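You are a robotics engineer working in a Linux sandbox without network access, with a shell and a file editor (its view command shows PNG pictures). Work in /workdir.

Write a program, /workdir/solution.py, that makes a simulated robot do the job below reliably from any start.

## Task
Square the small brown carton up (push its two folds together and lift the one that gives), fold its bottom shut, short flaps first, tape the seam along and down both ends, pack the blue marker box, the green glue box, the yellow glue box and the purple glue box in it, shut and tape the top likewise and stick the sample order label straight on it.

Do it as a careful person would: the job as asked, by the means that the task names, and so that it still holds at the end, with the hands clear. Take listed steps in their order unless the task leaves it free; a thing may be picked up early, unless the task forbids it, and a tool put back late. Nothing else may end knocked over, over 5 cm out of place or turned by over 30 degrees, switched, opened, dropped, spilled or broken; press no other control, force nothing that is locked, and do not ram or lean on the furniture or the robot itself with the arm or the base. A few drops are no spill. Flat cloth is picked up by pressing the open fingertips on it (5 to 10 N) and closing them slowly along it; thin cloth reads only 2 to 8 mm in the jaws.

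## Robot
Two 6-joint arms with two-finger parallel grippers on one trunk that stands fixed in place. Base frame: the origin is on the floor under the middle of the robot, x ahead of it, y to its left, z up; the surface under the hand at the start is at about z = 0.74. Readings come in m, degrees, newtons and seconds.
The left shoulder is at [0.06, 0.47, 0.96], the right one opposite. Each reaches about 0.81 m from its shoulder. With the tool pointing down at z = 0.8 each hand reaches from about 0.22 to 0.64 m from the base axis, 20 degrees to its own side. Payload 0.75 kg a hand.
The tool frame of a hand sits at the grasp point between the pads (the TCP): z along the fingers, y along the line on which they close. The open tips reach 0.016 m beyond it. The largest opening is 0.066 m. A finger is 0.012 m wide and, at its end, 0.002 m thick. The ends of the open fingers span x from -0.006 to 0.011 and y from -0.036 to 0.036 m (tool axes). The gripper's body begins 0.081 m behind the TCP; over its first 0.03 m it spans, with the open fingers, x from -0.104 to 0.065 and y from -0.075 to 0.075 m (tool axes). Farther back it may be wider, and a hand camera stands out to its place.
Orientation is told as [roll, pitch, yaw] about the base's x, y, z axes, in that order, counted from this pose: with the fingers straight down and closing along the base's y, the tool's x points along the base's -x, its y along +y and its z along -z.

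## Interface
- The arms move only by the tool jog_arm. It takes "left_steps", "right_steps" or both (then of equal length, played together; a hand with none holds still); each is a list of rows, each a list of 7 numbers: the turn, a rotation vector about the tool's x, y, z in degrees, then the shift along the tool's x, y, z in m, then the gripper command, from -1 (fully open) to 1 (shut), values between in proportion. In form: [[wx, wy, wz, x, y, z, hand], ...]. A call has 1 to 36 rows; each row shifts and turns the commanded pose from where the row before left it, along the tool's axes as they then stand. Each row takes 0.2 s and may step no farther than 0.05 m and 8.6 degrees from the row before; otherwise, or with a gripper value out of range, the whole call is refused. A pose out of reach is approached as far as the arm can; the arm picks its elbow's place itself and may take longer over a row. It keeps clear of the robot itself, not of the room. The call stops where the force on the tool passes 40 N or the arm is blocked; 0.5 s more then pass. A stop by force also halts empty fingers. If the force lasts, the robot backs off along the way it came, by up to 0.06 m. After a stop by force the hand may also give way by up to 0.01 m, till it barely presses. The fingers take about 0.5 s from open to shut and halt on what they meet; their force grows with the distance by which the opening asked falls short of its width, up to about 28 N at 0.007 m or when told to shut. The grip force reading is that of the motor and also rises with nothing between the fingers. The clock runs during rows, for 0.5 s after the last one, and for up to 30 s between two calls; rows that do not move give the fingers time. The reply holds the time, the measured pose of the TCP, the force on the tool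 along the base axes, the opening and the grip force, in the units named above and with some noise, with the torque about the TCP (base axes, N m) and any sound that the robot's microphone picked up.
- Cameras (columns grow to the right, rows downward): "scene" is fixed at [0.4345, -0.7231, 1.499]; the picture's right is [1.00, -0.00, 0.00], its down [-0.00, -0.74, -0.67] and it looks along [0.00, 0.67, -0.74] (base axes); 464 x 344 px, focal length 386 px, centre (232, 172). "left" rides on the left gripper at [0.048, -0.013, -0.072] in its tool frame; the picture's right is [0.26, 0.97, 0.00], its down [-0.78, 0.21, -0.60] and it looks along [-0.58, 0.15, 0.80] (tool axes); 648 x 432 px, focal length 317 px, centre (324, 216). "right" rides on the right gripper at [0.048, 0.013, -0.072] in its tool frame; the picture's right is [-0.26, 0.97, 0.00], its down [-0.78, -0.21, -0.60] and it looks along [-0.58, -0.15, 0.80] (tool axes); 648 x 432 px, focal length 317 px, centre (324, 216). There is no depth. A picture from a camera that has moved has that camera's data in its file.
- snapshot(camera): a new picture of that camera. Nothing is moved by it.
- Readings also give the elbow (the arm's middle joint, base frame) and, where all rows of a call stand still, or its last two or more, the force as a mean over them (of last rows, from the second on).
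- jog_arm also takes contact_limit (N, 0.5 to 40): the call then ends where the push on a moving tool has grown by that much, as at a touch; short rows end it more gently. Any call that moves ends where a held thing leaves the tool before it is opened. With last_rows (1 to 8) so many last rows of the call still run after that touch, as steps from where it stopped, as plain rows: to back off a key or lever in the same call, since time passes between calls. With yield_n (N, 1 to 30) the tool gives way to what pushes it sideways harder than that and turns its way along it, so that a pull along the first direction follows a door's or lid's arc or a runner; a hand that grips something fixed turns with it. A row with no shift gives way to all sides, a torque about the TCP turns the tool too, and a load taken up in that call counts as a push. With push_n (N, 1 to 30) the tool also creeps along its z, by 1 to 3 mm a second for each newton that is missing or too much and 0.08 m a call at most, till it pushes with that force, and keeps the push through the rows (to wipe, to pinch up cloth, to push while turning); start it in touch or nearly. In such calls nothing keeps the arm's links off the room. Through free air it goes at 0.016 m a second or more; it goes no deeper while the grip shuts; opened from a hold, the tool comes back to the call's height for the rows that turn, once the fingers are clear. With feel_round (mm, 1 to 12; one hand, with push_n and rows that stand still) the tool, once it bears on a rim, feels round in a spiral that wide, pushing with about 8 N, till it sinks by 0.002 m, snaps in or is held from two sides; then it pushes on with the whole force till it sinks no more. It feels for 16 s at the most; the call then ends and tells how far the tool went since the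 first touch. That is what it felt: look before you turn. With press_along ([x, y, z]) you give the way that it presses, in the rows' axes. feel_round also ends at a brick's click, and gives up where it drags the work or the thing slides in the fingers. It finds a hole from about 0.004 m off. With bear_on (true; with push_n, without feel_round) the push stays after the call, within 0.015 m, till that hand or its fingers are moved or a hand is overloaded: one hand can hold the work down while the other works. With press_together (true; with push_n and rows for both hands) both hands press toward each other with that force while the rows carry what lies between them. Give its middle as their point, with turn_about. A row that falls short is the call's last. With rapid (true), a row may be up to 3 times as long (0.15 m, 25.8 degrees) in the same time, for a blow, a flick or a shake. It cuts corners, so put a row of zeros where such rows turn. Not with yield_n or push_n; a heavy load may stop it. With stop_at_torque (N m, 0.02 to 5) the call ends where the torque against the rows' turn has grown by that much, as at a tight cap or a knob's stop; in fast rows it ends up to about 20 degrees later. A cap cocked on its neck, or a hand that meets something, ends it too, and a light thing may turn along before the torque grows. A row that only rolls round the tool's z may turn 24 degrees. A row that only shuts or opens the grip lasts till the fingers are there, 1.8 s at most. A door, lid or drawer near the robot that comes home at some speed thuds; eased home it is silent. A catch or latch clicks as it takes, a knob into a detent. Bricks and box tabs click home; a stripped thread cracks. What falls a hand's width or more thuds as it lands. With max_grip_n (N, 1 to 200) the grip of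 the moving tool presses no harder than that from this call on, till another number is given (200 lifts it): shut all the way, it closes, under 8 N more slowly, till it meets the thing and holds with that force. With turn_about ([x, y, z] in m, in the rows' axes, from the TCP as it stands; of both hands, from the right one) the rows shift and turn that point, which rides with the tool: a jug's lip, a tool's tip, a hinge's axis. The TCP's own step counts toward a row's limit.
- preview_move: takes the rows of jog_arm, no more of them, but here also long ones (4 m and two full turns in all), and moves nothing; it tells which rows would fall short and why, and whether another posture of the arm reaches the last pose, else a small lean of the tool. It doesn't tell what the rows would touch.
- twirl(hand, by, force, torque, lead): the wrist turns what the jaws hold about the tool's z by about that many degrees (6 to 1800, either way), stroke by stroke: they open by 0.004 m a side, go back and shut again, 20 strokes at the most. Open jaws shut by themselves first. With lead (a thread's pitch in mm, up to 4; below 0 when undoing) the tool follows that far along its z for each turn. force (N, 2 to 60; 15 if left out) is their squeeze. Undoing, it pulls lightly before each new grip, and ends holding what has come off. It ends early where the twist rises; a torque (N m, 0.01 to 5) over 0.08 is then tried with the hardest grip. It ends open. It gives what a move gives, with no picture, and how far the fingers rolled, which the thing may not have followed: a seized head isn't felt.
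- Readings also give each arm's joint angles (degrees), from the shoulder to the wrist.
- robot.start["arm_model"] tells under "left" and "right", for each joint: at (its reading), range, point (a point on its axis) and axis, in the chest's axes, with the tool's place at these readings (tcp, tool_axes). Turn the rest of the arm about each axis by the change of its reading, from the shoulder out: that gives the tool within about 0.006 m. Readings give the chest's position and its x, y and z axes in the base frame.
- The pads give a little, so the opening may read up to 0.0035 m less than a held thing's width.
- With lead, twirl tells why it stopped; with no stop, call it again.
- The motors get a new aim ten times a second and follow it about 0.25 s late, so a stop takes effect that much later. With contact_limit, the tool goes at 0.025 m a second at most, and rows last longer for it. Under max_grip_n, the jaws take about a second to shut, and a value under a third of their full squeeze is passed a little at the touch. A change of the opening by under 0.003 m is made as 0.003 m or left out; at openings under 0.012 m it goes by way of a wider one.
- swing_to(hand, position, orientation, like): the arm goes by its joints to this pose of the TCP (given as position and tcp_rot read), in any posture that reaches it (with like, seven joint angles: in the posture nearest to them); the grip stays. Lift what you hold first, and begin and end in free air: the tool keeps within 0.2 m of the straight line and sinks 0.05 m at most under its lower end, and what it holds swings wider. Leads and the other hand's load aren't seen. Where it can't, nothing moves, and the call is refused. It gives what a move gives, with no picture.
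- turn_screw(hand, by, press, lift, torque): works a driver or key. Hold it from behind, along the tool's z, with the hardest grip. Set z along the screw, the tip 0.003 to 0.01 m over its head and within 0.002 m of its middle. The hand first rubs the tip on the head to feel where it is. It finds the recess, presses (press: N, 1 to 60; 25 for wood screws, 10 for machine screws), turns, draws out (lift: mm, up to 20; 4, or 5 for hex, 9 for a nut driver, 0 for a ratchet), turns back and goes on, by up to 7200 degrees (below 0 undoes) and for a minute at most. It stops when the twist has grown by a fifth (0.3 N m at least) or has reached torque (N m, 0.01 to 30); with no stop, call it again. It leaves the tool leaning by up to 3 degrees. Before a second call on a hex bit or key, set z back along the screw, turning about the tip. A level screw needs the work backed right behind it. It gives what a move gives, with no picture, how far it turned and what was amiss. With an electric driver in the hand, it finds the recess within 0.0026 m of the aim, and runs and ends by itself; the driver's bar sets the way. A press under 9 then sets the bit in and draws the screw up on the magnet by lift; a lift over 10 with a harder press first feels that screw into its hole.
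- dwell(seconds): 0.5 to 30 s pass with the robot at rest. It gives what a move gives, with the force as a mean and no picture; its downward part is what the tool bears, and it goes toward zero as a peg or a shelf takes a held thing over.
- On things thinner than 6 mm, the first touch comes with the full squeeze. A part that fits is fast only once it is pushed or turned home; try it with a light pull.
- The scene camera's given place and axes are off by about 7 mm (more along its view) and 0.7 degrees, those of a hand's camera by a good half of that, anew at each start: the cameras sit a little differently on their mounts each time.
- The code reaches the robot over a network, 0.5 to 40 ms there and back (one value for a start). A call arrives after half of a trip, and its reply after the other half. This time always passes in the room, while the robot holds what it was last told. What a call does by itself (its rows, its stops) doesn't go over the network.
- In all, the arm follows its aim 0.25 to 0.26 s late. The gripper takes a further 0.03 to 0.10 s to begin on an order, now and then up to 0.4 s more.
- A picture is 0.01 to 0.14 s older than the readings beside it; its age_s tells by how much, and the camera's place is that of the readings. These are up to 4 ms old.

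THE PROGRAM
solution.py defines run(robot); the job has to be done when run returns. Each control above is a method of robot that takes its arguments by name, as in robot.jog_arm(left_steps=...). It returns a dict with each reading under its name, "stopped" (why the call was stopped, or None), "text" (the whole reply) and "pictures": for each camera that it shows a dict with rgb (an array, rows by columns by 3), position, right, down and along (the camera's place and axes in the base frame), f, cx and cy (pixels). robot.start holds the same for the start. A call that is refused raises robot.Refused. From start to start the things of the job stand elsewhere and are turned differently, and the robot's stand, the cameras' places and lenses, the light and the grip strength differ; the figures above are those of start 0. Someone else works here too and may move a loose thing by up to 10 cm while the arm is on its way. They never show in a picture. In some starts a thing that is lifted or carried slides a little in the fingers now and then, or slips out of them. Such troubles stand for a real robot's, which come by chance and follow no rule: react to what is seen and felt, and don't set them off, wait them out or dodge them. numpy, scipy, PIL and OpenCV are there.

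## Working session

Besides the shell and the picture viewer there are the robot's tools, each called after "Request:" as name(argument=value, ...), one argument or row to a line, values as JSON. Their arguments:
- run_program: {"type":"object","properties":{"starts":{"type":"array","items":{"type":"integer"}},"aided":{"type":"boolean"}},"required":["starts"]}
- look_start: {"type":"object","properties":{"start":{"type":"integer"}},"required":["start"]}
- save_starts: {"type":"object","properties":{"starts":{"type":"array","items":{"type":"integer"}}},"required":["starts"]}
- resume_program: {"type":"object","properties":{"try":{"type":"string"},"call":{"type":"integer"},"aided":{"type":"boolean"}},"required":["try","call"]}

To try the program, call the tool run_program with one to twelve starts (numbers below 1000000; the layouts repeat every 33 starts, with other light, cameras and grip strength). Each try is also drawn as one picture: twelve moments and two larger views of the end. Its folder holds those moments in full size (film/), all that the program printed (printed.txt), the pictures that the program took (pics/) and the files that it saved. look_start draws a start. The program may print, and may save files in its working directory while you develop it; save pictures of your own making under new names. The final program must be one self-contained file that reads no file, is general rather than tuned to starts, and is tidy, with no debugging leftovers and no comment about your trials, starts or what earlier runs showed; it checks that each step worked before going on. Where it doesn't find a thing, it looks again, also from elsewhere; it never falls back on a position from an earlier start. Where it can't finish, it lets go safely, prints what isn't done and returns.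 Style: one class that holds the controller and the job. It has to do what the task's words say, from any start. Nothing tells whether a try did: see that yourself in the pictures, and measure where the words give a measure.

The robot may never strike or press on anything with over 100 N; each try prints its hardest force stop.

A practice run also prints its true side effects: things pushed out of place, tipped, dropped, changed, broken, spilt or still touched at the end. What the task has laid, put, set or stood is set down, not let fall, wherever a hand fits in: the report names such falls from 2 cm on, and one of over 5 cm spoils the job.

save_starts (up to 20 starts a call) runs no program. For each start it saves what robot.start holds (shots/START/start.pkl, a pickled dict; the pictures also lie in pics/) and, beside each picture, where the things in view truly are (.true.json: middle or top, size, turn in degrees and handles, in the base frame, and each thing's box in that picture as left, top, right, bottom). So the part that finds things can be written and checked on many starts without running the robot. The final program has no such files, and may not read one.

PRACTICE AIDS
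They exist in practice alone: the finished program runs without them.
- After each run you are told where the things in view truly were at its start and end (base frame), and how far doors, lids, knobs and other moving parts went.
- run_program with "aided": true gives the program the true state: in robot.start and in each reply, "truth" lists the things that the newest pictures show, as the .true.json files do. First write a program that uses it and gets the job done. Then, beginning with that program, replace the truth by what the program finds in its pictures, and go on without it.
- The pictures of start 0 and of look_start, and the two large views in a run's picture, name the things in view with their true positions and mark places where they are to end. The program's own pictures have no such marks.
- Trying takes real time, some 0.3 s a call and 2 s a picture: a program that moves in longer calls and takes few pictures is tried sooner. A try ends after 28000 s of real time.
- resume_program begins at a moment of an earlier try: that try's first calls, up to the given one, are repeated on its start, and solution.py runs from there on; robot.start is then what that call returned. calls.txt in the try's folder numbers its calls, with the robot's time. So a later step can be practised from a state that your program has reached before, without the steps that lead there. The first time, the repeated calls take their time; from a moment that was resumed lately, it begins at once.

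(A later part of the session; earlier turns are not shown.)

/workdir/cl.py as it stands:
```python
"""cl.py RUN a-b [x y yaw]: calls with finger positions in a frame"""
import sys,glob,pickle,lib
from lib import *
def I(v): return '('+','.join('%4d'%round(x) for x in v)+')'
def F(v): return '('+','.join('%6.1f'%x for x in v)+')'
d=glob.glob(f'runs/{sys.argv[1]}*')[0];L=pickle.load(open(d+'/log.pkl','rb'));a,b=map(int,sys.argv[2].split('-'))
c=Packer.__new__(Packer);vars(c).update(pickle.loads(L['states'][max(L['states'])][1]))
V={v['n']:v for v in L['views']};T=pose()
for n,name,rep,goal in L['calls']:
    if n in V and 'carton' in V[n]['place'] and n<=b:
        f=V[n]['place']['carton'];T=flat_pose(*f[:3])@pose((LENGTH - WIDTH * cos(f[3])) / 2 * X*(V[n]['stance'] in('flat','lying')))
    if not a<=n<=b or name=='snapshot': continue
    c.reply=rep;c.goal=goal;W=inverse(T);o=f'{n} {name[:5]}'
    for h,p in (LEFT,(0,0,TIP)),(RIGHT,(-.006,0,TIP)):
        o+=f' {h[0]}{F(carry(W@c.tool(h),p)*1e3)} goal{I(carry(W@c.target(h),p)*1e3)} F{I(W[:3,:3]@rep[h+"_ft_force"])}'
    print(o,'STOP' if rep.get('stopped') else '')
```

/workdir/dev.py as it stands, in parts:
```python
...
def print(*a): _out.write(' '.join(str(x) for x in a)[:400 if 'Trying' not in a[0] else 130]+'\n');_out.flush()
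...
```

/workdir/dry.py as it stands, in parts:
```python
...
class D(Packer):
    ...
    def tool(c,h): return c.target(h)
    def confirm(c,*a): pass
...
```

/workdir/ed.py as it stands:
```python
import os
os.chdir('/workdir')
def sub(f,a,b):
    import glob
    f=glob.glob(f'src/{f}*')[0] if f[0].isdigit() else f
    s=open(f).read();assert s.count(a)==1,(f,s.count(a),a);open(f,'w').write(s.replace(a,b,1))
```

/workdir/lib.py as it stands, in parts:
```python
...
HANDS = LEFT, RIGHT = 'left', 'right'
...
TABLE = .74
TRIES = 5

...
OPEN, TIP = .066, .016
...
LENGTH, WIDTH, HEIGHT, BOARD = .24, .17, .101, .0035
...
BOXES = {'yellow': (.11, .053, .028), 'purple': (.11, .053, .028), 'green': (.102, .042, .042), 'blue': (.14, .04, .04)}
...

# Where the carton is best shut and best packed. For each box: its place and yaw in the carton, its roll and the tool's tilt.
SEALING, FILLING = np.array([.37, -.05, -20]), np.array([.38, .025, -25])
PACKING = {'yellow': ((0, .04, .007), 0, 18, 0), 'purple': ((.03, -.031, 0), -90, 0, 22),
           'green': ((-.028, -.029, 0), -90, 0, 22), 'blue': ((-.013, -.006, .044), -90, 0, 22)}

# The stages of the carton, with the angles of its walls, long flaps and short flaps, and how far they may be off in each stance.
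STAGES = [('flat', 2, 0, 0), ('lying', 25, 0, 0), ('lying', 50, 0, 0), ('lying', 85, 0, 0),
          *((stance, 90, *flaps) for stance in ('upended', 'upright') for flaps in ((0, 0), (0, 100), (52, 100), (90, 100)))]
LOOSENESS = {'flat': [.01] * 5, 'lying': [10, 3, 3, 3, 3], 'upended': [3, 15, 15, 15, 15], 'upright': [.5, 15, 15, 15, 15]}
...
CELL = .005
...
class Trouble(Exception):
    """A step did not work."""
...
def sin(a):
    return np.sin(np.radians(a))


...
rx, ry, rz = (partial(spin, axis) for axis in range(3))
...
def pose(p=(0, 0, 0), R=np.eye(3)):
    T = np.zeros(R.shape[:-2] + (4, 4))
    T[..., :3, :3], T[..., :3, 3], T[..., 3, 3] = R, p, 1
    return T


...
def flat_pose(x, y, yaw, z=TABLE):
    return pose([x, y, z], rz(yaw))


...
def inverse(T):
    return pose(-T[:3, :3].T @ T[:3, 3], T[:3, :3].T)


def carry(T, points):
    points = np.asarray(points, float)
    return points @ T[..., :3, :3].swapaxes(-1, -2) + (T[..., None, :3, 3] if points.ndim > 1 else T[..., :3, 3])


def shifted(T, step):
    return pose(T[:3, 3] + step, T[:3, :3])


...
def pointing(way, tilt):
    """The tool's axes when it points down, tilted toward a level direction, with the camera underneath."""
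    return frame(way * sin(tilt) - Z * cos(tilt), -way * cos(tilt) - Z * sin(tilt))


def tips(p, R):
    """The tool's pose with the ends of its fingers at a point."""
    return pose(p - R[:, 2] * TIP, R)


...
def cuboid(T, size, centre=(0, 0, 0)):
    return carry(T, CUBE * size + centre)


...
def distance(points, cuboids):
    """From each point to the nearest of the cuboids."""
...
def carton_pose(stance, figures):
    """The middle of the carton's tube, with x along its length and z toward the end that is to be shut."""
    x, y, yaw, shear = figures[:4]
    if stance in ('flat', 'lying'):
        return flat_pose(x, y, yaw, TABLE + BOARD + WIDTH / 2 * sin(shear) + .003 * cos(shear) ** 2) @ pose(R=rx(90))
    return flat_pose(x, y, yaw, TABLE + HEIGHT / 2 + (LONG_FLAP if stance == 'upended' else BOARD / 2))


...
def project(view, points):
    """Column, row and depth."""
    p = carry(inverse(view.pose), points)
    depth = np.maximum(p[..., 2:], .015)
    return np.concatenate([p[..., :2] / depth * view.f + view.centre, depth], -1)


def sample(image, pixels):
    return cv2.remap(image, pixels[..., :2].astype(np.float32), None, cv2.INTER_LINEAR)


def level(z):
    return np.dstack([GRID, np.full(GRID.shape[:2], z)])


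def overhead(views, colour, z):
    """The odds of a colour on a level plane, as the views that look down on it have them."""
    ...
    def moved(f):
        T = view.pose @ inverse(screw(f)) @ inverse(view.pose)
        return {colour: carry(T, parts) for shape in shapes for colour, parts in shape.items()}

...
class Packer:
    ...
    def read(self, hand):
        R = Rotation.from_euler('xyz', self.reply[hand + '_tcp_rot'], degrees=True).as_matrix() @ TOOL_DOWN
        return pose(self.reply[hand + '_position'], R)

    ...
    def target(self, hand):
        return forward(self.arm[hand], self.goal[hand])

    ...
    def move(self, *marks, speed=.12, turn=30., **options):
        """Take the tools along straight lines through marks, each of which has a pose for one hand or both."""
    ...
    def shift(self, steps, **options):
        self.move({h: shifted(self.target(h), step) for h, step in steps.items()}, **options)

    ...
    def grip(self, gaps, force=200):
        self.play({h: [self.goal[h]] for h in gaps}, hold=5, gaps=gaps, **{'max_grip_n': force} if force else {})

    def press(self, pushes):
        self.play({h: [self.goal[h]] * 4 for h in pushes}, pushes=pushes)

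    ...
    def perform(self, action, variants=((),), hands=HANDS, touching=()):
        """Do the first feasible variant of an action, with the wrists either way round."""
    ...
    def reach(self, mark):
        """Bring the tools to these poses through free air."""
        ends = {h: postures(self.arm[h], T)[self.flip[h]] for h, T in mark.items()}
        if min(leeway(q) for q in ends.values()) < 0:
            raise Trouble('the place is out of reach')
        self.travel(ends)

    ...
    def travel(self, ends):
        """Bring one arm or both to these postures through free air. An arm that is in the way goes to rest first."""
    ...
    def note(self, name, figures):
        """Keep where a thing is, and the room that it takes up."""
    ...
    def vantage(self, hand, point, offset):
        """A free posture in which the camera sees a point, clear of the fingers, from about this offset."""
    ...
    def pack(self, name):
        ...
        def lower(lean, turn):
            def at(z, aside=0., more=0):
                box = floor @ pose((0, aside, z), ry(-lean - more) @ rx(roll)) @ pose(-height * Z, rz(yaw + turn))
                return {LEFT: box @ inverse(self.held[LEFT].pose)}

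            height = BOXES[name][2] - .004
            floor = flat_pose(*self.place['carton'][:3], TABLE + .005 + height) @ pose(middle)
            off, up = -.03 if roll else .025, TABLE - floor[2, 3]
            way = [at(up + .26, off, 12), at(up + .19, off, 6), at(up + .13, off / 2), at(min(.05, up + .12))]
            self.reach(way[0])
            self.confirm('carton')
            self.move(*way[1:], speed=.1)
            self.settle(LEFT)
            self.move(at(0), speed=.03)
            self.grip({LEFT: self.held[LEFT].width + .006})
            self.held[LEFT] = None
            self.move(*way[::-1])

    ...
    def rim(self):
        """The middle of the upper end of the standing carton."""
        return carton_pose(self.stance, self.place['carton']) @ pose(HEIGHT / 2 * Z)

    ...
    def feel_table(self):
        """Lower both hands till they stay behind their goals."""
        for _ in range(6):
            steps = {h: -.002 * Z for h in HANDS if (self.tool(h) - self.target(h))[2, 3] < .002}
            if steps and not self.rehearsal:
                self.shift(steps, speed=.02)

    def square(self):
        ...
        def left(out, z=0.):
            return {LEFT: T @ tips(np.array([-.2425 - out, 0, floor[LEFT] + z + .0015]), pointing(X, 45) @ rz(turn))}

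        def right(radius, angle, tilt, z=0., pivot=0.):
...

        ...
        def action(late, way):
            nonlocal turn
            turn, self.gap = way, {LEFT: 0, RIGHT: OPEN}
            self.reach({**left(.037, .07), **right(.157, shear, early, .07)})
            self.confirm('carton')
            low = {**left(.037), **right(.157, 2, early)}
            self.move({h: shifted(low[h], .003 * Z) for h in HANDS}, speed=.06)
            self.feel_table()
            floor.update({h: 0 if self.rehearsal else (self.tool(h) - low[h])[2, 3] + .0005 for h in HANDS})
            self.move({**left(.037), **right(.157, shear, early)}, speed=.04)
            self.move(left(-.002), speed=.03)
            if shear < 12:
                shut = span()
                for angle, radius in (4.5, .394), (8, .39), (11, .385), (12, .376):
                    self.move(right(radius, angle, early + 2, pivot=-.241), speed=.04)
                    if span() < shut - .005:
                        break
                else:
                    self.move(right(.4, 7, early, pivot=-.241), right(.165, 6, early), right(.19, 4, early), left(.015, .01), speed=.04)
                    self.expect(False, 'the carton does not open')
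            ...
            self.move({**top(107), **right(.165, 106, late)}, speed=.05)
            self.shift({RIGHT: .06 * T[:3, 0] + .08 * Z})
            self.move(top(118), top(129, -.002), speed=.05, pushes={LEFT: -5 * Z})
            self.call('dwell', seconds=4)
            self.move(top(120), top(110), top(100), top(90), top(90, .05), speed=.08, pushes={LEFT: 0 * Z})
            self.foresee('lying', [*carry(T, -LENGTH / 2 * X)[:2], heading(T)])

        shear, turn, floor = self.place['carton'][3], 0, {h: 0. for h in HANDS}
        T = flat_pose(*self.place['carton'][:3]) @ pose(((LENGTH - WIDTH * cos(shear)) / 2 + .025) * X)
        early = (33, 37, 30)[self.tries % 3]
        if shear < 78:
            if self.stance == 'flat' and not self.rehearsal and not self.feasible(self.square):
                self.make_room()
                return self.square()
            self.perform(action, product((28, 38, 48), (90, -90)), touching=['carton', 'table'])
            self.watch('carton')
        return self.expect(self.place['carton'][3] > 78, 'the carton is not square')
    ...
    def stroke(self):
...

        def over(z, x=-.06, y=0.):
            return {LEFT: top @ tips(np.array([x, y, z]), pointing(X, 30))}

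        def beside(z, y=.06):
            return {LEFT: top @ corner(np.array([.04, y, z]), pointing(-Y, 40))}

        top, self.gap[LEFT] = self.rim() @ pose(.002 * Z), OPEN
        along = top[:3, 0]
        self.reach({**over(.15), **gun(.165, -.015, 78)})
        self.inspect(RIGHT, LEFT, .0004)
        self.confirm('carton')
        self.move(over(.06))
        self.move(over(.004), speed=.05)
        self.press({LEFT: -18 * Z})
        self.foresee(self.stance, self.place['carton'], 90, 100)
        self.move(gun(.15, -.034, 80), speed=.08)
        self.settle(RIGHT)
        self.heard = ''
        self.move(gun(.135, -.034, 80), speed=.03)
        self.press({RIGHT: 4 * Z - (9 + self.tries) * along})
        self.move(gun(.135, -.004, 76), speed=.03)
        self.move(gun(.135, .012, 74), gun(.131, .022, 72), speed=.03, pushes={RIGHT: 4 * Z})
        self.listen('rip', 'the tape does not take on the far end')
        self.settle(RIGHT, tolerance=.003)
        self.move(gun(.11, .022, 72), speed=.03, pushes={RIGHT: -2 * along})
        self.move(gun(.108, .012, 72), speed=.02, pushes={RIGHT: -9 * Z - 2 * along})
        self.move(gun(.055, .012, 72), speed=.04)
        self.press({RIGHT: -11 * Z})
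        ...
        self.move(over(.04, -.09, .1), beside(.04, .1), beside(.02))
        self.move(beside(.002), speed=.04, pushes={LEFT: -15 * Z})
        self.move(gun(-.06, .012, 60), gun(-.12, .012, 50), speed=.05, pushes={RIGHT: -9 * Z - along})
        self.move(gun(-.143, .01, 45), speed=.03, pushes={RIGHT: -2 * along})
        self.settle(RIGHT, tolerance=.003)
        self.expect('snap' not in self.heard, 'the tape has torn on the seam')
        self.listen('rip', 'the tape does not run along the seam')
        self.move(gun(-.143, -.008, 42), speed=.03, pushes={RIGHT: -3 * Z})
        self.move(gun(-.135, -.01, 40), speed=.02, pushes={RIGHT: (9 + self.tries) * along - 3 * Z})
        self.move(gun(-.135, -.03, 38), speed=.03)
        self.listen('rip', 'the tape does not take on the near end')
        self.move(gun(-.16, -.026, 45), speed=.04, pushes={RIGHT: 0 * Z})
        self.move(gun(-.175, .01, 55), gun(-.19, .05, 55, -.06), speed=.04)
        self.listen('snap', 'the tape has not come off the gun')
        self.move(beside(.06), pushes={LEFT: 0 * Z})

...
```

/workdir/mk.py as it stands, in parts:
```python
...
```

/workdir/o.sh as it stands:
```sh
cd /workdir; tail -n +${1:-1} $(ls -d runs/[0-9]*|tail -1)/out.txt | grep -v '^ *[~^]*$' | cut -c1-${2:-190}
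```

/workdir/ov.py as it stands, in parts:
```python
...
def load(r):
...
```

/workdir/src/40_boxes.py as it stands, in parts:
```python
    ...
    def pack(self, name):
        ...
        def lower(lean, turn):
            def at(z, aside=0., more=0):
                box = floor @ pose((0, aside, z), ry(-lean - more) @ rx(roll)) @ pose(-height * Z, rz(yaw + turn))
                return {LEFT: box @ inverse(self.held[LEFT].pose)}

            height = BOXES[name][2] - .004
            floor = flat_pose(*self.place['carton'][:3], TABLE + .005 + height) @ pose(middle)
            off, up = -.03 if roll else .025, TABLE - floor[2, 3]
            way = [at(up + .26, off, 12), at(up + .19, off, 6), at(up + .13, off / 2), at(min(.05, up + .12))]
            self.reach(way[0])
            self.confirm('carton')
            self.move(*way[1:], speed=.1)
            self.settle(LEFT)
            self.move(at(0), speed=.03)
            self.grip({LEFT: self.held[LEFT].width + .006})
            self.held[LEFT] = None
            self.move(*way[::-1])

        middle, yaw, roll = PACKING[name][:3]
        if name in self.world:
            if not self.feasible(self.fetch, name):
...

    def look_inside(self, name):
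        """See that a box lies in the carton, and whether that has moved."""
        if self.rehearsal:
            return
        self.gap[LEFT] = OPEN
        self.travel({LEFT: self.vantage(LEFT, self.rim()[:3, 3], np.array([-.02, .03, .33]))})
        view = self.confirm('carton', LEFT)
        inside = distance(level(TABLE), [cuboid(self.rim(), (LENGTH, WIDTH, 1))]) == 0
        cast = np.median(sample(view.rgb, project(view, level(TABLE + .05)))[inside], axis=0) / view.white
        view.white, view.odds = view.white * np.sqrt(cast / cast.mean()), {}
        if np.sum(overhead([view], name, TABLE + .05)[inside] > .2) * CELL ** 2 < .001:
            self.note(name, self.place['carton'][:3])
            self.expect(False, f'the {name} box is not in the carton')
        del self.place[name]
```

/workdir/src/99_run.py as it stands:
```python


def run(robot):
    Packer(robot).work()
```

View /workdir/v/a.png

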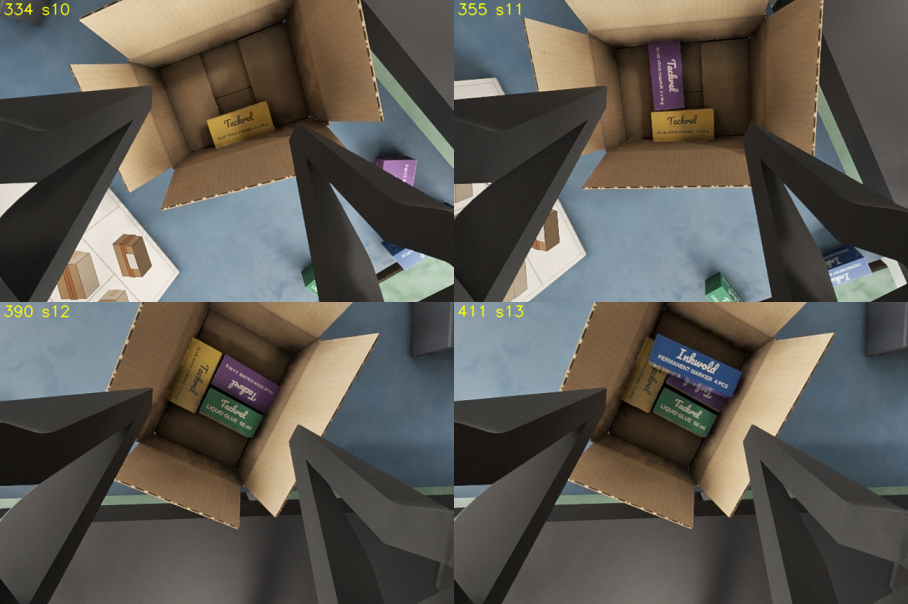

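```bash
cd /workdir && cat > /tmp/e.py <<'EOF'
from ed import *
sub('00',"TRIES = 5","TRIES = 8")
sub('00',"""# Where the carton is best shut and best packed. For each box: its place and yaw in the carton, its roll and the tool's tilt.
SEALING, FILLING = np.array([.37, -.05, -20]), np.array([.38, .025, -25])
PACKING = {'yellow': ((0, .04, .007), 0, 18, 0), 'purple': ((.03, -.031, 0), -90, 0, 22),
           'green': ((-.028, -.029, 0), -90, 0, 22), 'blue': ((-.013, -.006, .044), -90, 0, 22)}
""","""# Where the carton is best shut and best packed.
SEALING, FILLING = np.array([.37, -.05, -20]), np.array([.38, .025, -25])

# For each box: its place and yaw in the carton, its roll, the tool's tilt, how far beside its place it comes down,
# and by how much the fingers open to let it go.
PACKING = {'yellow': ((0, .04, .007), 0, 18, 0, 0, .006), 'purple': ((.031, -.031, 0), -90, 0, 22, 0, .006),
           'green': ((-.021, -.029, 0), -90, 0, 22, -.012, .005), 'blue': ((-.011, -.006, .043), -90, 0, 22, 0, .02)}
""")
sub('40',"""            def at(z, aside=0., more=0):
                box = floor @ pose((0, aside, z), ry(-lean - more) @ rx(roll)) @ pose(-height * Z, rz(yaw + turn))
""","""            def at(z, x=0., y=0., more=0):
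                box = floor @ pose((x, y, z), ry(-lean - more) @ rx(roll)) @ pose(-height * Z, rz(yaw + turn))
""")
sub('40',"""            way = [at(up + .26, off, 12), at(up + .19, off, 6), at(up + .13, off / 2), at(min(.05, up + .12))]
""","""            way = [at(up + .26, 0, off, 12), at(up + .19, 0, off, 6), at(up + .13, beside, off / 2)]
""")
sub('40',"""            self.move(*way[1:], speed=.1)
""","""            self.move(*way[1:], at(min(.05, up + .12), beside), speed=.1)
""")
sub('40',"""            self.grip({LEFT: self.held[LEFT].width + .006})
            self.held[LEFT] = None
            self.move(*way[::-1])

        middle, yaw, roll = PACKING[name][:3]
""","""            self.grip({LEFT: self.held[LEFT].width + spare})
            self.held[LEFT] = None
            self.move(at(min(.04, up + .12)), *way[::-1])

        middle, yaw, roll, _, beside, spare = PACKING[name]
""")
s=open('src/40_boxes.py').read()
a=s.index("    def look_inside(self, name):")
s=s[:a]+'''    def nudge(self, start, end, z, lean, turn):
        """Push a box away from an end wall."""
        def at(x, up=0.):
            return {LEFT: flat_pose(*self.place['carton'][:3]) @ tips(np.array([x * way, 0, z + up]), pointing(way * X, lean) @ rz(turn))}

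        way, self.gap[LEFT] = np.sign(start), .04
        self.reach(at(.03, .24 - z))
        self.move(at(.05, .13 - z), at(abs(start), .04), at(abs(start)), speed=.07)
        self.move(at(abs(end)), speed=.02)
        self.move(at(abs(end) + .012, .03), at(.05, .13 - z), at(.03, .24 - z))

    def look_inside(self, name):
        """See that a box lies in the carton, out of the sweep of the short flaps, and whether the carton has moved."""
        if self.rehearsal:
            return
        self.gap[LEFT] = OPEN
        self.travel({LEFT: self.vantage(LEFT, self.rim()[:3, 3], np.array([-.02, .03, .33]))})
        view, top = self.confirm('carton', LEFT), .005 + PACKING[name][0][2] + BOXES[name][2]
        points = level(TABLE + top)
        inside = distance(points, [cuboid(self.rim(), (LENGTH, WIDTH, 1))]) == 0
        cast = np.median(sample(view.rgb, project(view, points))[inside], axis=0) / view.white
        view.white, view.odds = view.white * np.sqrt(cast / cast.mean()), {}
        along = carry(inverse(self.rim()), points[inside & (overhead([view], name, TABLE + top) > .2)])[:, 0]
        if len(along) * CELL ** 2 < .001:
            self.note(name, self.place['carton'][:3])
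            raise Trouble(f'the {name} box is not in the carton')
        limit = .122 - np.sqrt(.084 ** 2 - (.099 - top) ** 2)
        for way in (1, -1) * (self.tries < TRIES - 1):
            far = np.percentile(way * along, 97)
            if far > limit:
                self.perform(partial(self.nudge, way * min(far + .03, .1), way * (limit + .008), max(top - .024, .02)),
                             product((20, 12, 28), (180, 0)), [LEFT], ['carton'])
                raise Trouble(f'the {name} box lay in the way of a flap')
        del self.place[name]
'''
open('src/40_boxes.py','w').write(s)
sub('50','''        """Lower both hands till they stay behind their goals."""
        for _ in range(6):
            steps = {h: -.002 * Z for h in HANDS if (self.tool(h) - self.target(h))[2, 3] < .002}
            if steps and not self.rehearsal:
                self.shift(steps, speed=.02)
''','''        """Lower both hands in small steps till they sink no more."""
        hands = () if self.rehearsal else HANDS
        for _ in range(7):
            if hands:
                before = {h: self.tool(h)[2, 3] for h in hands}
                self.shift({h: -.002 * Z for h in hands})
                hands = [h for h in hands if before[h] - self.tool(h)[2, 3] > .0004]
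''')
sub('50',"""            self.reach({**left(.037, .07), **right(.157, shear, early, .07)})
            self.confirm('carton')
            low = {**left(.037), **right(.157, 2, early)}
            self.move({h: shifted(low[h], .003 * Z) for h in HANDS}, speed=.06)
""","""            self.reach({**left(.032, .07), **right(.164, shear, early, .07)})
            self.confirm('carton')
            low = {**left(.032), **right(.164, 2, early)}
            self.move({h: shifted(low[h], .004 * Z) for h in HANDS}, speed=.06)
""")
sub('50',"""            self.move({**left(.037), **right(.157, shear, early)}, speed=.04)
            self.move(left(-.002), speed=.03)
""","""            self.move({**left(.032, .002), **right(.164, shear, early)}, speed=.04)
            self.move(left(.025, .002), speed=.03)
            floor[LEFT] -= (self.tool(LEFT) - self.target(LEFT))[2, 3]
            self.move(left(.019, .0007), left(-.002, .0007), speed=.03)
""")
sub('50',"/ 2 + .025) * X)","/ 2 + .018) * X)")
sub('60',"self.press({RIGHT: 4 * Z - (9 + self.tries) * along})","self.press({RIGHT: 4 * Z - force * along})")
sub('60',"pushes={RIGHT: (9 + self.tries) * along - 3 * Z})","pushes={RIGHT: force * along - 3 * Z})")
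sub('60',"        along = top[:3, 0]\n","        along, force = top[:3, 0], min(9 + self.tries, 13)\n")
EOF
python3 /tmp/e.py; python3 mk.py lib; cat > t_li.py <<'EOF'
from ov import *
for r in sys.argv[1:]:
  for d in sorted(glob.glob(f'runs/{r}*')):
    L,V=load(d[5:]);o=d[5:]
    for k,name in enumerate(BOXES,10):
        W=[v for v in V.values() if v.step==k and v.hand==LEFT]
        if not W: continue
        view=W[-1];rim=carton_pose('upright',view.place['carton'])@pose(HEIGHT/2*Z);top=.005+PACKING[name][0][2]+BOXES[name][2]
        points = level(TABLE + top)
        inside = distance(points, [cuboid(rim, (LENGTH, WIDTH, 1))]) == 0
        cast = np.median(sample(view.rgb, project(view, points))[inside], axis=0) / view.white
        view.white, view.odds = view.white * np.sqrt(cast / cast.mean()), {}
        along = carry(inverse(rim), points[inside & (overhead([view], name, TABLE + top) > .2)])[:, 0]
        o+=f' {name[0]} {len(along)} {np.round(np.percentile(along,[3,97])*1e3)} lim {1e3*(.122 - np.sqrt(.084 ** 2 - (.099 - top) ** 2)):.0f}' if len(along) else ' none'
    print(o)
EOF
python3 t_li.py 088 079; python3 mk.py dev from=088_start68:2 last=3
```

```text
088_start66 y 217 [-53.  51.] lim 62 p 224 [-0. 54.] lim 70 g 149 [-45.  -3.] lim 56 b 185 [-29.  12.] lim 39
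088_start68
088_start69 y 216 [-51.  53.] lim 62 p 218 [-2. 54.] lim 70 g 162 [-43.  -1.] lim 56 b 179 [22. 62.] lim 39
079_start26 y 205 [-50.  55.] lim 62 p 221 [-2. 52.] lim 70 g 146 [-42.  -2.] lim 56 b 177 [-31.   7.] lim 39
resume /workdir/runs/088_start68 call 78
```

```bash
cd /workdir && cat > /tmp/e.py <<'EOF'
from ed import *
sub('00',"((0, .04, .007), 0, 18","((0, .04, 0), 0, 18")
sub('40',"TABLE + .005 + height) @ pose(middle)","TABLE + .005 + height + .023 * sin(roll)) @ pose(middle)")
sub('40',"limit = .122 - np.sqrt(.084 ** 2 - (.099 - top) ** 2)","limit = .12 - np.sqrt(.084 ** 2 - (.097 - top) ** 2)")
EOF
python3 /tmp/e.py; python3 mk.py dev from=088_start68:2 last=3
```

```text
resume /workdir/runs/088_start68 call 78
```

Request:
resume_program(
  try="088_start68",
  call=78,
  aided=true,
)

```text
start 68: the program ran to its end; ended at 236 s after 48 calls; force stops 0; side effects: none; picture: runs/089_start68/film.png
truly, at the start (base frame, m): small brown carton middle [0.332, 0.065, 0.742], turned -77.0 degrees; blue marker box middle [0.548, 0.364, 0.76], turned -89.0 degrees; small brown carton inside top [0.289, 0.055, 0.828], turned -77.0 degrees; green glue box middle [0.429, 0.447, 0.761], turned 91.0 degrees; yellow glue box middle [0.38, 0.304, 0.754], turned -9.0 degrees; purple glue box middle [0.313, 0.493, 0.754], turned 174.0 degrees; sample order label middle [0.379, -0.294, 0.815], turned -98.0 degrees; small brown carton back bottom flap middle [0.28, -0.122, 0.752], turned to 0.0 degrees (shut 90.0, open 0.0); small brown carton back wall middle [0.371, -0.1, 0.752], turned to 178.0 degrees (shut 90.0, open 0.0); small brown carton front bottom flap middle [0.241, 0.043, 0.742], turned to 0.0 degrees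 (shut 90.0, open 0.0); small brown carton left bottom flap middle [0.236, 0.078, 0.749], turned to 0.0 degrees (shut 90.0, open 0.0); small brown carton left wall middle [0.324, 0.099, 0.749], turned to 2.0 degrees (shut 90.0, open 0.0); small brown carton back top flap middle [0.462, -0.079, 0.752], turned to 0.0 degrees (shut 90.0, open 0.0); small brown carton front top flap middle [0.423, 0.087, 0.742], turned to 0.0 degrees (shut 90.0, open 0.0); small brown carton left top flap middle [0.411, 0.12, 0.749], turned to 0.0 degrees (shut 90.0, open 0.0); label feeder middle [0.405, -0.297, 0.777], turned -98.0 degrees
truly, at the end (base frame, m): small brown carton middle [0.279, 0.005, 0.876], turned -90.0 degrees; blue marker box middle [0.548, 0.364, 0.76], turned -89.0 degrees; small brown carton inside top [0.366, 0.005, 0.921], turned -90.0 degrees; green glue box middle [0.429, 0.447, 0.761], turned 91.0 degrees; yellow glue box middle [0.438, 0.566, 0.754], turned 1.0 degrees; purple glue box middle [0.294, 0.564, 0.754], turned -180.0 degrees; sample order label middle [0.379, -0.294, 0.815], turned -98.0 degrees; small brown carton left bottom flap middle [0.366, 0.127, 0.966], turned to 0.1 degrees (shut 90.0, open 0.0); small brown carton right bottom flap middle [0.365, -0.117, 0.966], turned to 0.0 degrees (shut 90.0, open 0.0); small brown carton front bottom flap middle [0.28, 0.005, 0.97], turned to 0.7 degrees (shut 90.0, open 0.0); small brown carton left wall middle [0.366, 0.127, 0.876], turned to 90.2 degrees (shut 90.0, open 0.0); small brown carton right wall middle [0.366, -0.117, 0.876], turned to 90.2 degrees (shut 90.0, open 0.0); small brown carton back bottom flap middle [0.453, 0.005, 0.97], turned to 0.0 degrees (shut 90.0, open 0.0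); small brown carton back wall middle [0.453, 0.005, 0.876], turned to 89.8 degrees (shut 90.0, open 0.0); small brown carton left top flap middle [0.366, 0.127, 0.787], turned to 0.0 degrees (shut 90.0, open 0.0); small brown carton right top flap middle [0.365, -0.117, 0.787], turned to 0.0 degrees (shut 90.0, open 0.0)
truly, parts that move: small brown carton back bottom flap turns from 90 (shut) to 0 (open) degrees: 0 at the start, 0 to 0 on the way, 0 at the end; small brown carton back wall turns from 90 (shut) to 0 (open) degrees: 178 at the start, 47.4 to 178 on the way, 89.8 at the end; small brown carton front bottom flap turns from 90 (shut) to 0 (open) degrees: 0 at the start, 0 to 0.7 on the way, 0.7 at the end; small brown carton left bottom flap turns from 90 (shut) to 0 (open) degrees: 0 at the start, -0.3 to 0.5 on the way, 0.1 at the end; small brown carton left wall turns from 90 (shut) to 0 (open) degrees: 2 at the start, 2 to 132.6 on the way, 90.2 at the end; small brown carton back top flap turns from 90 (shut) to 0 (open) degrees: 0 at the start, 0 to 0.9 on the way, 0.9 at the end; small brown carton front top flap turns from 90 (shut) to 0 (open) degrees: 0 at the start, 0 to 0.2 on the way, 0.2 at the end; small brown carton left top flap turns from 90 (shut) to 0 (open) degrees: 0 at the start, 0 to 0 on the way, 0 at the end
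```

```bash
cd /workdir && ./o.sh; python3 cl.py 089 81-100
```

```text
== 2 square the carton up n78 t147
  do action [28, -90] [0, 0]
  conf 81 carton (0,1,0) 102 2
  see 107 carton  (381,129,-73,84,1,1,-1,-1) moved(9,-24,0) err(0,-6,-1) 0.74 282 0.74 278 lying 13
[109] end B(378,143,742) y-72 t0 LW84 
== 3 stand it on its top n109 t200
  do action [0.05, 20, 0.365, 0] [0, 0]
  conf 112 carton (-1,0,0) 76 6
  see 124 carton  (364,0,-91,91,2,3,0,-4) moved(-1,0,-1) err(-2,-5,-1) 0.79 290 0.79 293 upended 19
[126] end B(279,5,876) y-90 t90 LW90 
time 233.4 calls 126
82 jog_a l(-257.8,   1.4,   2.8) goal(-256,   0,   5) F(  -2,  -2,   3) r( 180.4,  -0.8,  14.3) goal( 182,   0,  13) F(   1,  -6,   2) 
83 jog_a l(-257.1,   1.4,   1.8) goal(-256,   0,   3) F(  -4,  -2,   6) r( 180.4,  -0.2,  11.7) goal( 182,   0,  11) F(   1,  -6,   2) 
84 jog_a l(-256.9,   1.5,   1.8) goal(-256,   0,   1) F(  -7,  -3,  11) r( 180.2,  -0.0,   9.6) goal( 182,   0,   9) F(   0,  -5,   2) 
85 jog_a l(-256.9,   1.5,   1.8) goal(-256,   0,   1) F(  -7,  -5,  14) r( 180.4,   0.8,   8.7) goal( 182,   0,   7) F(   1,  -3,   2) 
86 jog_a l(-256.9,   1.6,   1.7) goal(-256,   0,   1) F(  -7,  -4,  12) r( 180.5,   0.8,   8.1) goal( 182,   0,   5) F(   3,  -8,   6) 
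87 jog_a l(-256.9,   1.6,   1.7) goal(-256,   0,   1) F(  -8,  -4,  12) r( 180.4,   1.1,   8.1) goal( 182,   0,   3) F(   3,  -9,   8) 
88 jog_a l(-258.1,  -0.1,   1.7) goal(-256,   0,   4) F(   0,   3,  -5) r( 180.9,  -0.3,   8.2) goal( 182,   0,   9) F(  -1,   7,  -2) 
89 jog_a l(-249.9,  -1.1,   2.1) goal(-249,   0,   4) F(  -1,  -2,   0) r( 181.0,  -0.8,   8.2) goal( 182,   0,   9) F(  -1,   6,  -2) 
90 jog_a l(-224.6,  -1.1,   2.0) goal(-222,   0,   5) F(  -4,  -2,   3) r( 182.1,  -1.1,   8.0) goal( 182,   0,   9) F(   0,   4,  -2) 
91 jog_a l(-225.0,  -0.7,   1.6) goal(-222,   0,   5) F( -10,  -3,   7) r( 180.2,   1.5,  27.8) goal( 170,   0,  34) F(   8,   3,  -2) 
92 jog_a l(-225.0,  -0.4,   1.5) goal(-222,   0,   5) F(  -9,  -3,   8) r( 178.1,   4.1,  52.3) goal( 163,   0,  57) F(   9,  -1,  -3) 
93 jog_a l(-225.0,  -0.1,   1.6) goal(-222,   0,   5) F(  -8,  -1,   8) r( 167.6,   3.7,  72.2) goal( 155,   0,  76) F(   7,  -1,  -2) 
94 jog_a l(-224.7,   0.4,   1.6) goal(-222,   0,   5) F(  -8,  -3,   9) r(   3.7,   4.0, 177.6) goal(   4,   0, 162) F(   6,  -6,   7) 
95 jog_a l(-224.7,   0.4,   1.6) goal(-222,   0,   5) F(  -8,  -2,   7) r(  -0.3,   5.0, 177.3) goal(  -1,   0, 159) F(   9,  -7,   9) 
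96 jog_a l(-186.6,  -1.6, 210.4) goal(-186,   0, 212) F(  -4,  -3,  -1) r(  -9.6,   3.8, 177.0) goal(  -7,   0, 158) F(   3,  -4,   8) 
97 jog_a l(-184.3,   1.0, 176.7) goal(-186,   0, 172) F(   2,   0,  20) r(  -7.8,   5.2, 176.6) goal(  -7,   0, 158) F(   4,  -1,   8) 
98 jog_a l(-184.4,   1.1, 176.7) goal(-186,   0, 172) F(   1,   2,  31) r(  -7.9,   5.3, 176.6) goal(  -7,   0, 158) F(   2,  -1,   8) 
99 jog_a l(-214.6,   1.3, 170.2) goal(-212,   0, 166) F(   0,   3,  15) r( -28.0,  -1.1, 163.4) goal( -27,   0, 161) F(   7, -10,  -1) 
100 jog_a l(-215.1,   1.3, 170.1) goal(-212,   0, 166) F(  -1,   2,  14) r(  32.1,  -1.7, 236.6) goal(  33,   0, 241) F(  -3,   6,   0) 
```

```bash
cd /workdir && python3 mk.py dev tries=4
```

```text
(no output)
```

Request:
run_program(
  starts=[101,103,104,106],
  aided=true,
)

```text
start 101: the program ran to its end; ended at 671 s after 338 calls; force stops 2, the hardest at 48 N; side effects: none; picture: runs/090_start101/film.png
truly, at the start (base frame, m): small brown carton middle [0.332, 0.065, 0.742], turned -77.0 degrees; blue marker box middle [0.548, 0.364, 0.76], turned -89.0 degrees; small brown carton inside top [0.289, 0.055, 0.828], turned -77.0 degrees; green glue box middle [0.429, 0.447, 0.761], turned 91.0 degrees; yellow glue box middle [0.38, 0.304, 0.754], turned -9.0 degrees; purple glue box middle [0.313, 0.492, 0.754], turned 174.0 degrees; sample order label middle [0.379, -0.294, 0.815], turned -98.0 degrees; small brown carton left wall middle [0.324, 0.099, 0.749], turned to 2.0 degrees (shut 90.0, open 0.0); small brown carton back wall middle [0.371, -0.1, 0.752], turned to 178.0 degrees (shut 90.0, open 0.0); small brown carton front top flap middle [0.423, 0.087, 0.742], turned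 to 0.0 degrees (shut 90.0, open 0.0); small brown carton left top flap middle [0.411, 0.12, 0.749], turned to 0.0 degrees (shut 90.0, open 0.0); small brown carton back top flap middle [0.462, -0.079, 0.752], turned to 0.0 degrees (shut 90.0, open 0.0); small brown carton front bottom flap middle [0.241, 0.043, 0.742], turned to 0.0 degrees (shut 90.0, open 0.0); small brown carton left bottom flap middle [0.236, 0.078, 0.749], turned to 0.0 degrees (shut 90.0, open 0.0); small brown carton back bottom flap middle [0.28, -0.122, 0.752], turned to 0.0 degrees (shut 90.0, open 0.0); label feeder middle [0.404, -0.297, 0.777], turned -98.0 degrees
truly, at the end (base frame, m): small brown carton middle [0.351, -0.047, 0.792], turned 155.0 degrees; blue marker box middle [0.548, 0.364, 0.76], turned -89.0 degrees; small brown carton inside top [0.387, 0.032, 0.748], turned 155.0 degrees; green glue box middle [0.429, 0.447, 0.761], turned 91.0 degrees; yellow glue box middle [0.441, 0.569, 0.754], turned 1.0 degrees; purple glue box middle [0.297, 0.565, 0.754], turned -180.0 degrees; sample order label middle [0.379, -0.294, 0.815], turned -98.0 degrees; small brown carton front top flap middle [0.345, -0.06, 0.884], turned to -20.0 degrees (shut 90.0, open 0.0); small brown carton back top flap middle [0.424, 0.128, 0.883], turned to -21.2 degrees (shut 90.0, open 0.0); small brown carton right top flap middle [0.26, 0.09, 0.88], turned to -19.8 degrees (shut 90.0, open 0.0); small brown carton left top flap middle [0.508, -0.022, 0.88], turned to -19.3 degrees (shut 90.0, open 0.0); small brown carton back wall middle [0.417, 0.114, 0.792], turned to 92.3 degrees (shut 90.0, open 0.0); small brown carton right wall middle [0.273, 0.085, 0.792], turned to 87.7 degrees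 (shut 90.0, open 0.0); label feeder middle [0.404, -0.297, 0.777], turned -98.0 degrees; small brown carton left wall middle [0.495, -0.017, 0.792], turned to 87.7 degrees (shut 90.0, open 0.0); small brown carton right bottom flap middle [0.312, 0.068, 0.755], turned to 102.7 degrees (shut 90.0, open 0.0)
truly, parts that move: small brown carton left wall turns from 90 (shut) to 0 (open) degrees: 2 at the start, 2 to 132.5 on the way, 87.7 at the end; small brown carton back wall turns from 90 (shut) to 0 (open) degrees: 178 at the start, 47.5 to 178 on the way, 92.3 at the end; small brown carton front top flap turns from 90 (shut) to 0 (open) degrees: 0 at the start, -40.3 to 3.3 on the way, -20 at the end; small brown carton left top flap turns from 90 (shut) to 0 (open) degrees: 0 at the start, -38.9 to 0 on the way, -19.3 at the end; small brown carton back top flap turns from 90 (shut) to 0 (open) degrees: 0 at the start, -42.4 to 2.1 on the way, -21.2 at the end; small brown carton front bottom flap turns from 90 (shut) to 0 (open) degrees: 0 at the start, 0 to 90.7 on the way, 90.5 at the end; small brown carton left bottom flap turns from 90 (shut) to 0 (open) degrees: 0 at the start, -0.6 to 172 on the way, 102.1 at the end; small brown carton back bottom flap turns from 90 (shut) to 0 (open) degrees: 0 at the start, 0 to 90.6 on the way, 90.5 at the end

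start 103: the program ran to its end; ended at 612 s after 342 calls; force stops 0; side effects: none; picture: runs/090_start103/film.png
truly, at the start (base frame, m): blue marker box middle [0.542, 0.165, 0.76], turned 76.0 degrees; small brown carton inside top [0.229, -0.068, 0.828], turned -68.0 degrees; green glue box middle [0.379, 0.209, 0.761], turned 136.0 degrees; purple glue box middle [0.357, 0.354, 0.754], turned 30.0 degrees; sample order label middle [0.411, -0.394, 0.815], turned -80.0 degrees; small brown carton left wall middle [0.257, -0.018, 0.749], turned to 2.0 degrees (shut 90.0, open 0.0); small brown carton left bottom flap middle [0.174, -0.053, 0.749], turned to 0.0 degrees (shut 90.0, open 0.0); small brown carton front bottom flap middle [0.184, -0.087, 0.742], turned to 0.0 degrees (shut 90.0, open 0.0); small brown carton back wall middle [0.335, -0.208, 0.752], turned to 178.0 degrees (shut 90.0, open 0.0); small brown carton back bottom flap middle [0.249, -0.244, 0.752], turned to 0.0 degrees (shut 90.0, open 0.0); small brown carton left top flap middle [0.34, 0.016, 0.749], turned to 0.0 degrees (shut 90.0, open 0.0); small brown carton front top flap middle [0.357, -0.015, 0.742], turned to 0.0 degrees (shut 90.0, open 0.0); small brown carton back top flap middle [0.422, -0.172, 0.752], turned to 0.0 degrees (shut 90.0, open 0.0); label feeder middle [0.437, -0.389, 0.777], turned -80.0 degrees
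truly, at the end (base frame, m): small brown carton middle [0.343, -0.05, 0.792], turned 153.0 degrees; blue marker box middle [0.604, 0.482, 0.76], turned 0.0 degrees; small brown carton inside top [0.383, 0.027, 0.748], turned 153.0 degrees; green glue box middle [0.299, 0.402, 0.761], turned -180.0 degrees; yellow glue box middle [0.439, 0.481, 0.754], turned 1.0 degrees; purple glue box middle [0.3, 0.481, 0.754], turned 0.0 degrees; sample order label middle [0.411, -0.394, 0.815], turned -80.0 degrees; small brown carton right top flap middle [0.259, 0.09, 0.88], turned to -18.9 degrees (shut 90.0, open 0.0); small brown carton front top flap middle [0.336, -0.063, 0.884], turned to -19.9 degrees (shut 90.0, open 0.0); small brown carton back top flap middle [0.424, 0.12, 0.884], turned to -20.3 degrees (shut 90.0, open 0.0); small brown carton right wall middle [0.272, 0.084, 0.792], turned to 87.7 degrees (shut 90.0, open 0.0); small brown carton left top flap middle [0.501, -0.034, 0.88], turned to -19.1 degrees (shut 90.0, open 0.0); small brown carton back wall middle [0.417, 0.107, 0.792], turned to 92.3 degrees (shut 90.0, open 0.0); small brown carton right bottom flap middle [0.31, 0.066, 0.754], turned to 100.7 degrees (shut 90.0, open 0.0); small brown carton front bottom flap middle [0.363, -0.012, 0.742], turned to 90.5 degrees (shut 90.0, open 0.0)
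truly, parts that move: small brown carton left wall turns from 90 (shut) to 0 (open) degrees: 2 at the start, 2 to 131.4 on the way, 87.7 at the end; small brown carton left bottom flap turns from 90 (shut) to 0 (open) degrees: 0 at the start, -0.2 to 172 on the way, 100.4 at the end; small brown carton front bottom flap turns from 90 (shut) to 0 (open) degrees: 0 at the start, 0 to 90.6 on the way, 90.5 at the end; small brown carton back wall turns from 90 (shut) to 0 (open) degrees: 178 at the start, 48.6 to 178 on the way, 92.3 at the end; small brown carton back bottom flap turns from 90 (shut) to 0 (open) degrees: 0 at the start, 0 to 90.6 on the way, 90.5 at the end; small brown carton left top flap turns from 90 (shut) to 0 (open) degrees: 0 at the start, -38.7 to 0 on the way, -19.1 at the end; small brown carton front top flap turns from 90 (shut) to 0 (open) degrees: 0 at the start, -40.2 to 3.5 on the way, -19.9 at the end; small brown carton back top flap turns from 90 (shut) to 0 (open) degrees: 0 at the start, -41.1 to 2 on the way, -20.3 at the end

start 104: the program ran to its end; ended at 497 s after 250 calls; force stops 0; side effects: none; picture: runs/090_start104/film.png
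truly, at the start (base frame, m): small brown carton middle [0.344, 0.073, 0.742], turned -75.0 degrees; blue marker box middle [0.618, 0.383, 0.76], turned 100.0 degrees; small brown carton inside top [0.301, 0.062, 0.828], turned -75.0 degrees; green glue box middle [0.552, 0.028, 0.761], turned -62.0 degrees; yellow glue box middle [0.323, 0.302, 0.754], turned -103.0 degrees; purple glue box middle [0.266, 0.462, 0.754], turned 16.0 degrees; sample order label middle [0.385, -0.283, 0.815], turned -86.0 degrees; small brown carton back bottom flap middle [0.297, -0.115, 0.752], turned to 0.0 degrees (shut 90.0, open 0.0); small brown carton left top flap middle [0.422, 0.13, 0.749], turned to 0.0 degrees (shut 90.0, open 0.0); small brown carton front bottom flap middle [0.254, 0.049, 0.742], turned to 0.0 degrees (shut 90.0, open 0.0); small brown carton back wall middle [0.387, -0.091, 0.752], turned to 178.0 degrees (shut 90.0, open 0.0); small brown carton left bottom flap middle [0.248, 0.084, 0.749], turned to 0.0 degrees (shut 90.0, open 0.0); small brown carton left wall middle [0.335, 0.107, 0.749], turned to 2.0 degrees (shut 90.0, open 0.0); small brown carton front top flap middle [0.435, 0.097, 0.742], turned to 0.0 degrees (shut 90.0, open 0.0); small brown carton back top flap middle [0.478, -0.067, 0.752], turned to 0.0 degrees (shut 90.0, open 0.0); small brown carton right top flap middle [0.483, -0.102, 0.745], turned to -0.0 degrees (shut 90.0, open 0.0)
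truly, at the end (base frame, m): small brown carton middle [0.345, -0.055, 0.792], turned 154.0 degrees; blue marker box middle [0.618, 0.383, 0.76], turned 100.0 degrees; small brown carton inside top [0.383, 0.023, 0.748], turned 154.0 degrees; green glue box middle [0.404, 0.558, 0.761], turned -91.0 degrees; yellow glue box middle [0.301, 0.558, 0.754], turned 180.0 degrees; purple glue box middle [0.266, 0.462, 0.754], turned 16.0 degrees; sample order label middle [0.385, -0.283, 0.815], turned -86.0 degrees; small brown carton front top flap middle [0.339, -0.069, 0.884], turned to -20.4 degrees (shut 90.0, open 0.0); small brown carton back top flap middle [0.421, 0.119, 0.883], turned to -21.5 degrees (shut 90.0, open 0.0); small brown carton right top flap middle [0.256, 0.083, 0.88], turned to -20.4 degrees (shut 90.0, open 0.0); small brown carton left top flap middle [0.504, -0.034, 0.879], turned to -21.0 degrees (shut 90.0, open 0.0); small brown carton back wall middle [0.414, 0.104, 0.792], turned to 92.3 degrees (shut 90.0, open 0.0); small brown carton right wall middle [0.27, 0.077, 0.792], turned to 87.7 degrees (shut 90.0, open 0.0); label feeder middle [0.411, -0.281, 0.777], turned -86.0 degrees; small brown carton left wall middle [0.49, -0.028, 0.792], turned to 87.7 degrees (shut 90.0, open 0.0); small brown carton right bottom flap middle [0.308, 0.061, 0.756], turned to 103.4 degrees (shut 90.0, open 0.0)
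truly, parts that move: small brown carton back bottom flap turns from 90 (shut) to 0 (open) degrees: 0 at the start, 0 to 90.6 on the way, 90.5 at the end; small brown carton left top flap turns from 90 (shut) to 0 (open) degrees: 0 at the start, -41.7 to 0 on the way, -21 at the end; small brown carton front bottom flap turns from 90 (shut) to 0 (open) degrees: 0 at the start, -0.9 to 90.6 on the way, 90.5 at the end; small brown carton back wall turns from 90 (shut) to 0 (open) degrees: 178 at the start, 46.9 to 178 on the way, 92.3 at the end; small brown carton left bottom flap turns from 90 (shut) to 0 (open) degrees: 0 at the start, -0.6 to 172 on the way, 102.9 at the end; small brown carton left wall turns from 90 (shut) to 0 (open) degrees: 2 at the start, 2 to 133.1 on the way, 87.7 at the end; small brown carton front top flap turns from 90 (shut) to 0 (open) degrees: 0 at the start, -40.8 to 3.7 on the way, -20.4 at the end; small brown carton back top flap turns from 90 (shut) to 0 (open) degrees: 0 at the start, -42.5 to 0.7 on the way, -21.5 at the end

start 106: the program ran to its end; ended at 496 s after 256 calls; force stops 0; side effects: none; picture: runs/090_start106/film.png
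truly, at the start (base frame, m): small brown carton middle [0.38, 0.125, 0.742], turned -90.0 degrees; blue marker box middle [0.518, 0.299, 0.76], turned -13.0 degrees; small brown carton inside top [0.335, 0.125, 0.828], turned -90.0 degrees; green glue box middle [0.532, 0.497, 0.761], turned 172.0 degrees; yellow glue box middle [0.351, 0.32, 0.754], turned 148.0 degrees; purple glue box middle [0.382, 0.445, 0.754], turned 72.0 degrees; sample order label middle [0.475, -0.26, 0.815], turned -90.0 degrees; small brown carton back bottom flap middle [0.286, -0.045, 0.752], turned to 0.0 degrees (shut 90.0, open 0.0); small brown carton back wall middle [0.38, -0.045, 0.752], turned to 178.0 degrees (shut 90.0, open 0.0); small brown carton front bottom flap middle [0.286, 0.125, 0.742], turned to 0.0 degrees (shut 90.0, open 0.0); small brown carton left bottom flap middle [0.29, 0.16, 0.749], turned to 0.0 degrees (shut 90.0, open 0.0); small brown carton left wall middle [0.38, 0.16, 0.749], turned to 2.0 degrees (shut 90.0, open 0.0); small brown carton back top flap middle [0.474, -0.045, 0.752], turned to 0.0 degrees (shut 90.0, open 0.0); small brown carton front top flap middle [0.474, 0.125, 0.742], turned to 0.0 degrees (shut 90.0, open 0.0); small brown carton left top flap middle [0.47, 0.16, 0.749], turned to 0.0 degrees (shut 90.0, open 0.0); label feeder middle [0.501, -0.26, 0.777], turned -90.0 degrees
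truly, at the end (base frame, m): small brown carton middle [0.343, -0.132, 0.876], turned -18.0 degrees; blue marker box middle [0.282, 0.458, 0.76], turned 0.0 degrees; green glue box middle [0.532, 0.497, 0.761], turned 172.0 degrees; yellow glue box middle [0.383, 0.558, 0.754], turned 89.0 degrees; purple glue box middle [0.304, 0.558, 0.754], turned -90.0 degrees; sample order label middle [0.475, -0.26, 0.815], turned -90.0 degrees; small brown carton front bottom flap middle [0.353, -0.1, 0.954], turned to 51.8 degrees (shut 90.0, open 0.0); blue tape gun middle [0.395, -0.392, 0.769], turned 1.0 degrees; small brown carton right bottom flap middle [0.449, -0.074, 0.913], turned to 104.2 degrees (shut 90.0, open 0.0); label feeder middle [0.501, -0.26, 0.777], turned -90.0 degrees; small brown carton back bottom flap middle [0.391, -0.001, 0.954], turned to 51.6 degrees (shut 90.0, open 0.0); small brown carton left bottom flap middle [0.296, -0.027, 0.915], turned to 101.2 degrees (shut 90.0, open 0.0); small brown carton back wall middle [0.401, 0.032, 0.876], turned to 91.7 degrees (shut 90.0, open 0.0)
truly, parts that move: small brown carton back bottom flap turns from 90 (shut) to 0 (open) degrees: 0 at the start, 0 to 90.7 on the way, 51.6 at the end; small brown carton back wall turns from 90 (shut) to 0 (open) degrees: 178 at the start, 47.9 to 178 on the way, 91.7 at the end; small brown carton front bottom flap turns from 90 (shut) to 0 (open) degrees: 0 at the start, 0 to 90.6 on the way, 51.8 at the end; small brown carton left bottom flap turns from 90 (shut) to 0 (open) degrees: 0 at the start, -0.1 to 167.5 on the way, 101.2 at the end; small brown carton left wall turns from 90 (shut) to 0 (open) degrees: 2 at the start, 2 to 132.1 on the way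, 88.3 at the end; small brown carton back top flap turns from 90 (shut) to 0 (open) degrees: 0 at the start, -0.7 to 0.5 on the way, 0.5 at the end; small brown carton front top flap turns from 90 (shut) to 0 (open) degrees: 0 at the start, 0 to 3.4 on the way, 2 at the end; small brown carton left top flap turns from 90 (shut) to 0 (open) degrees: 0 at the start, 0 to 0 on the way, 0 at the end
```

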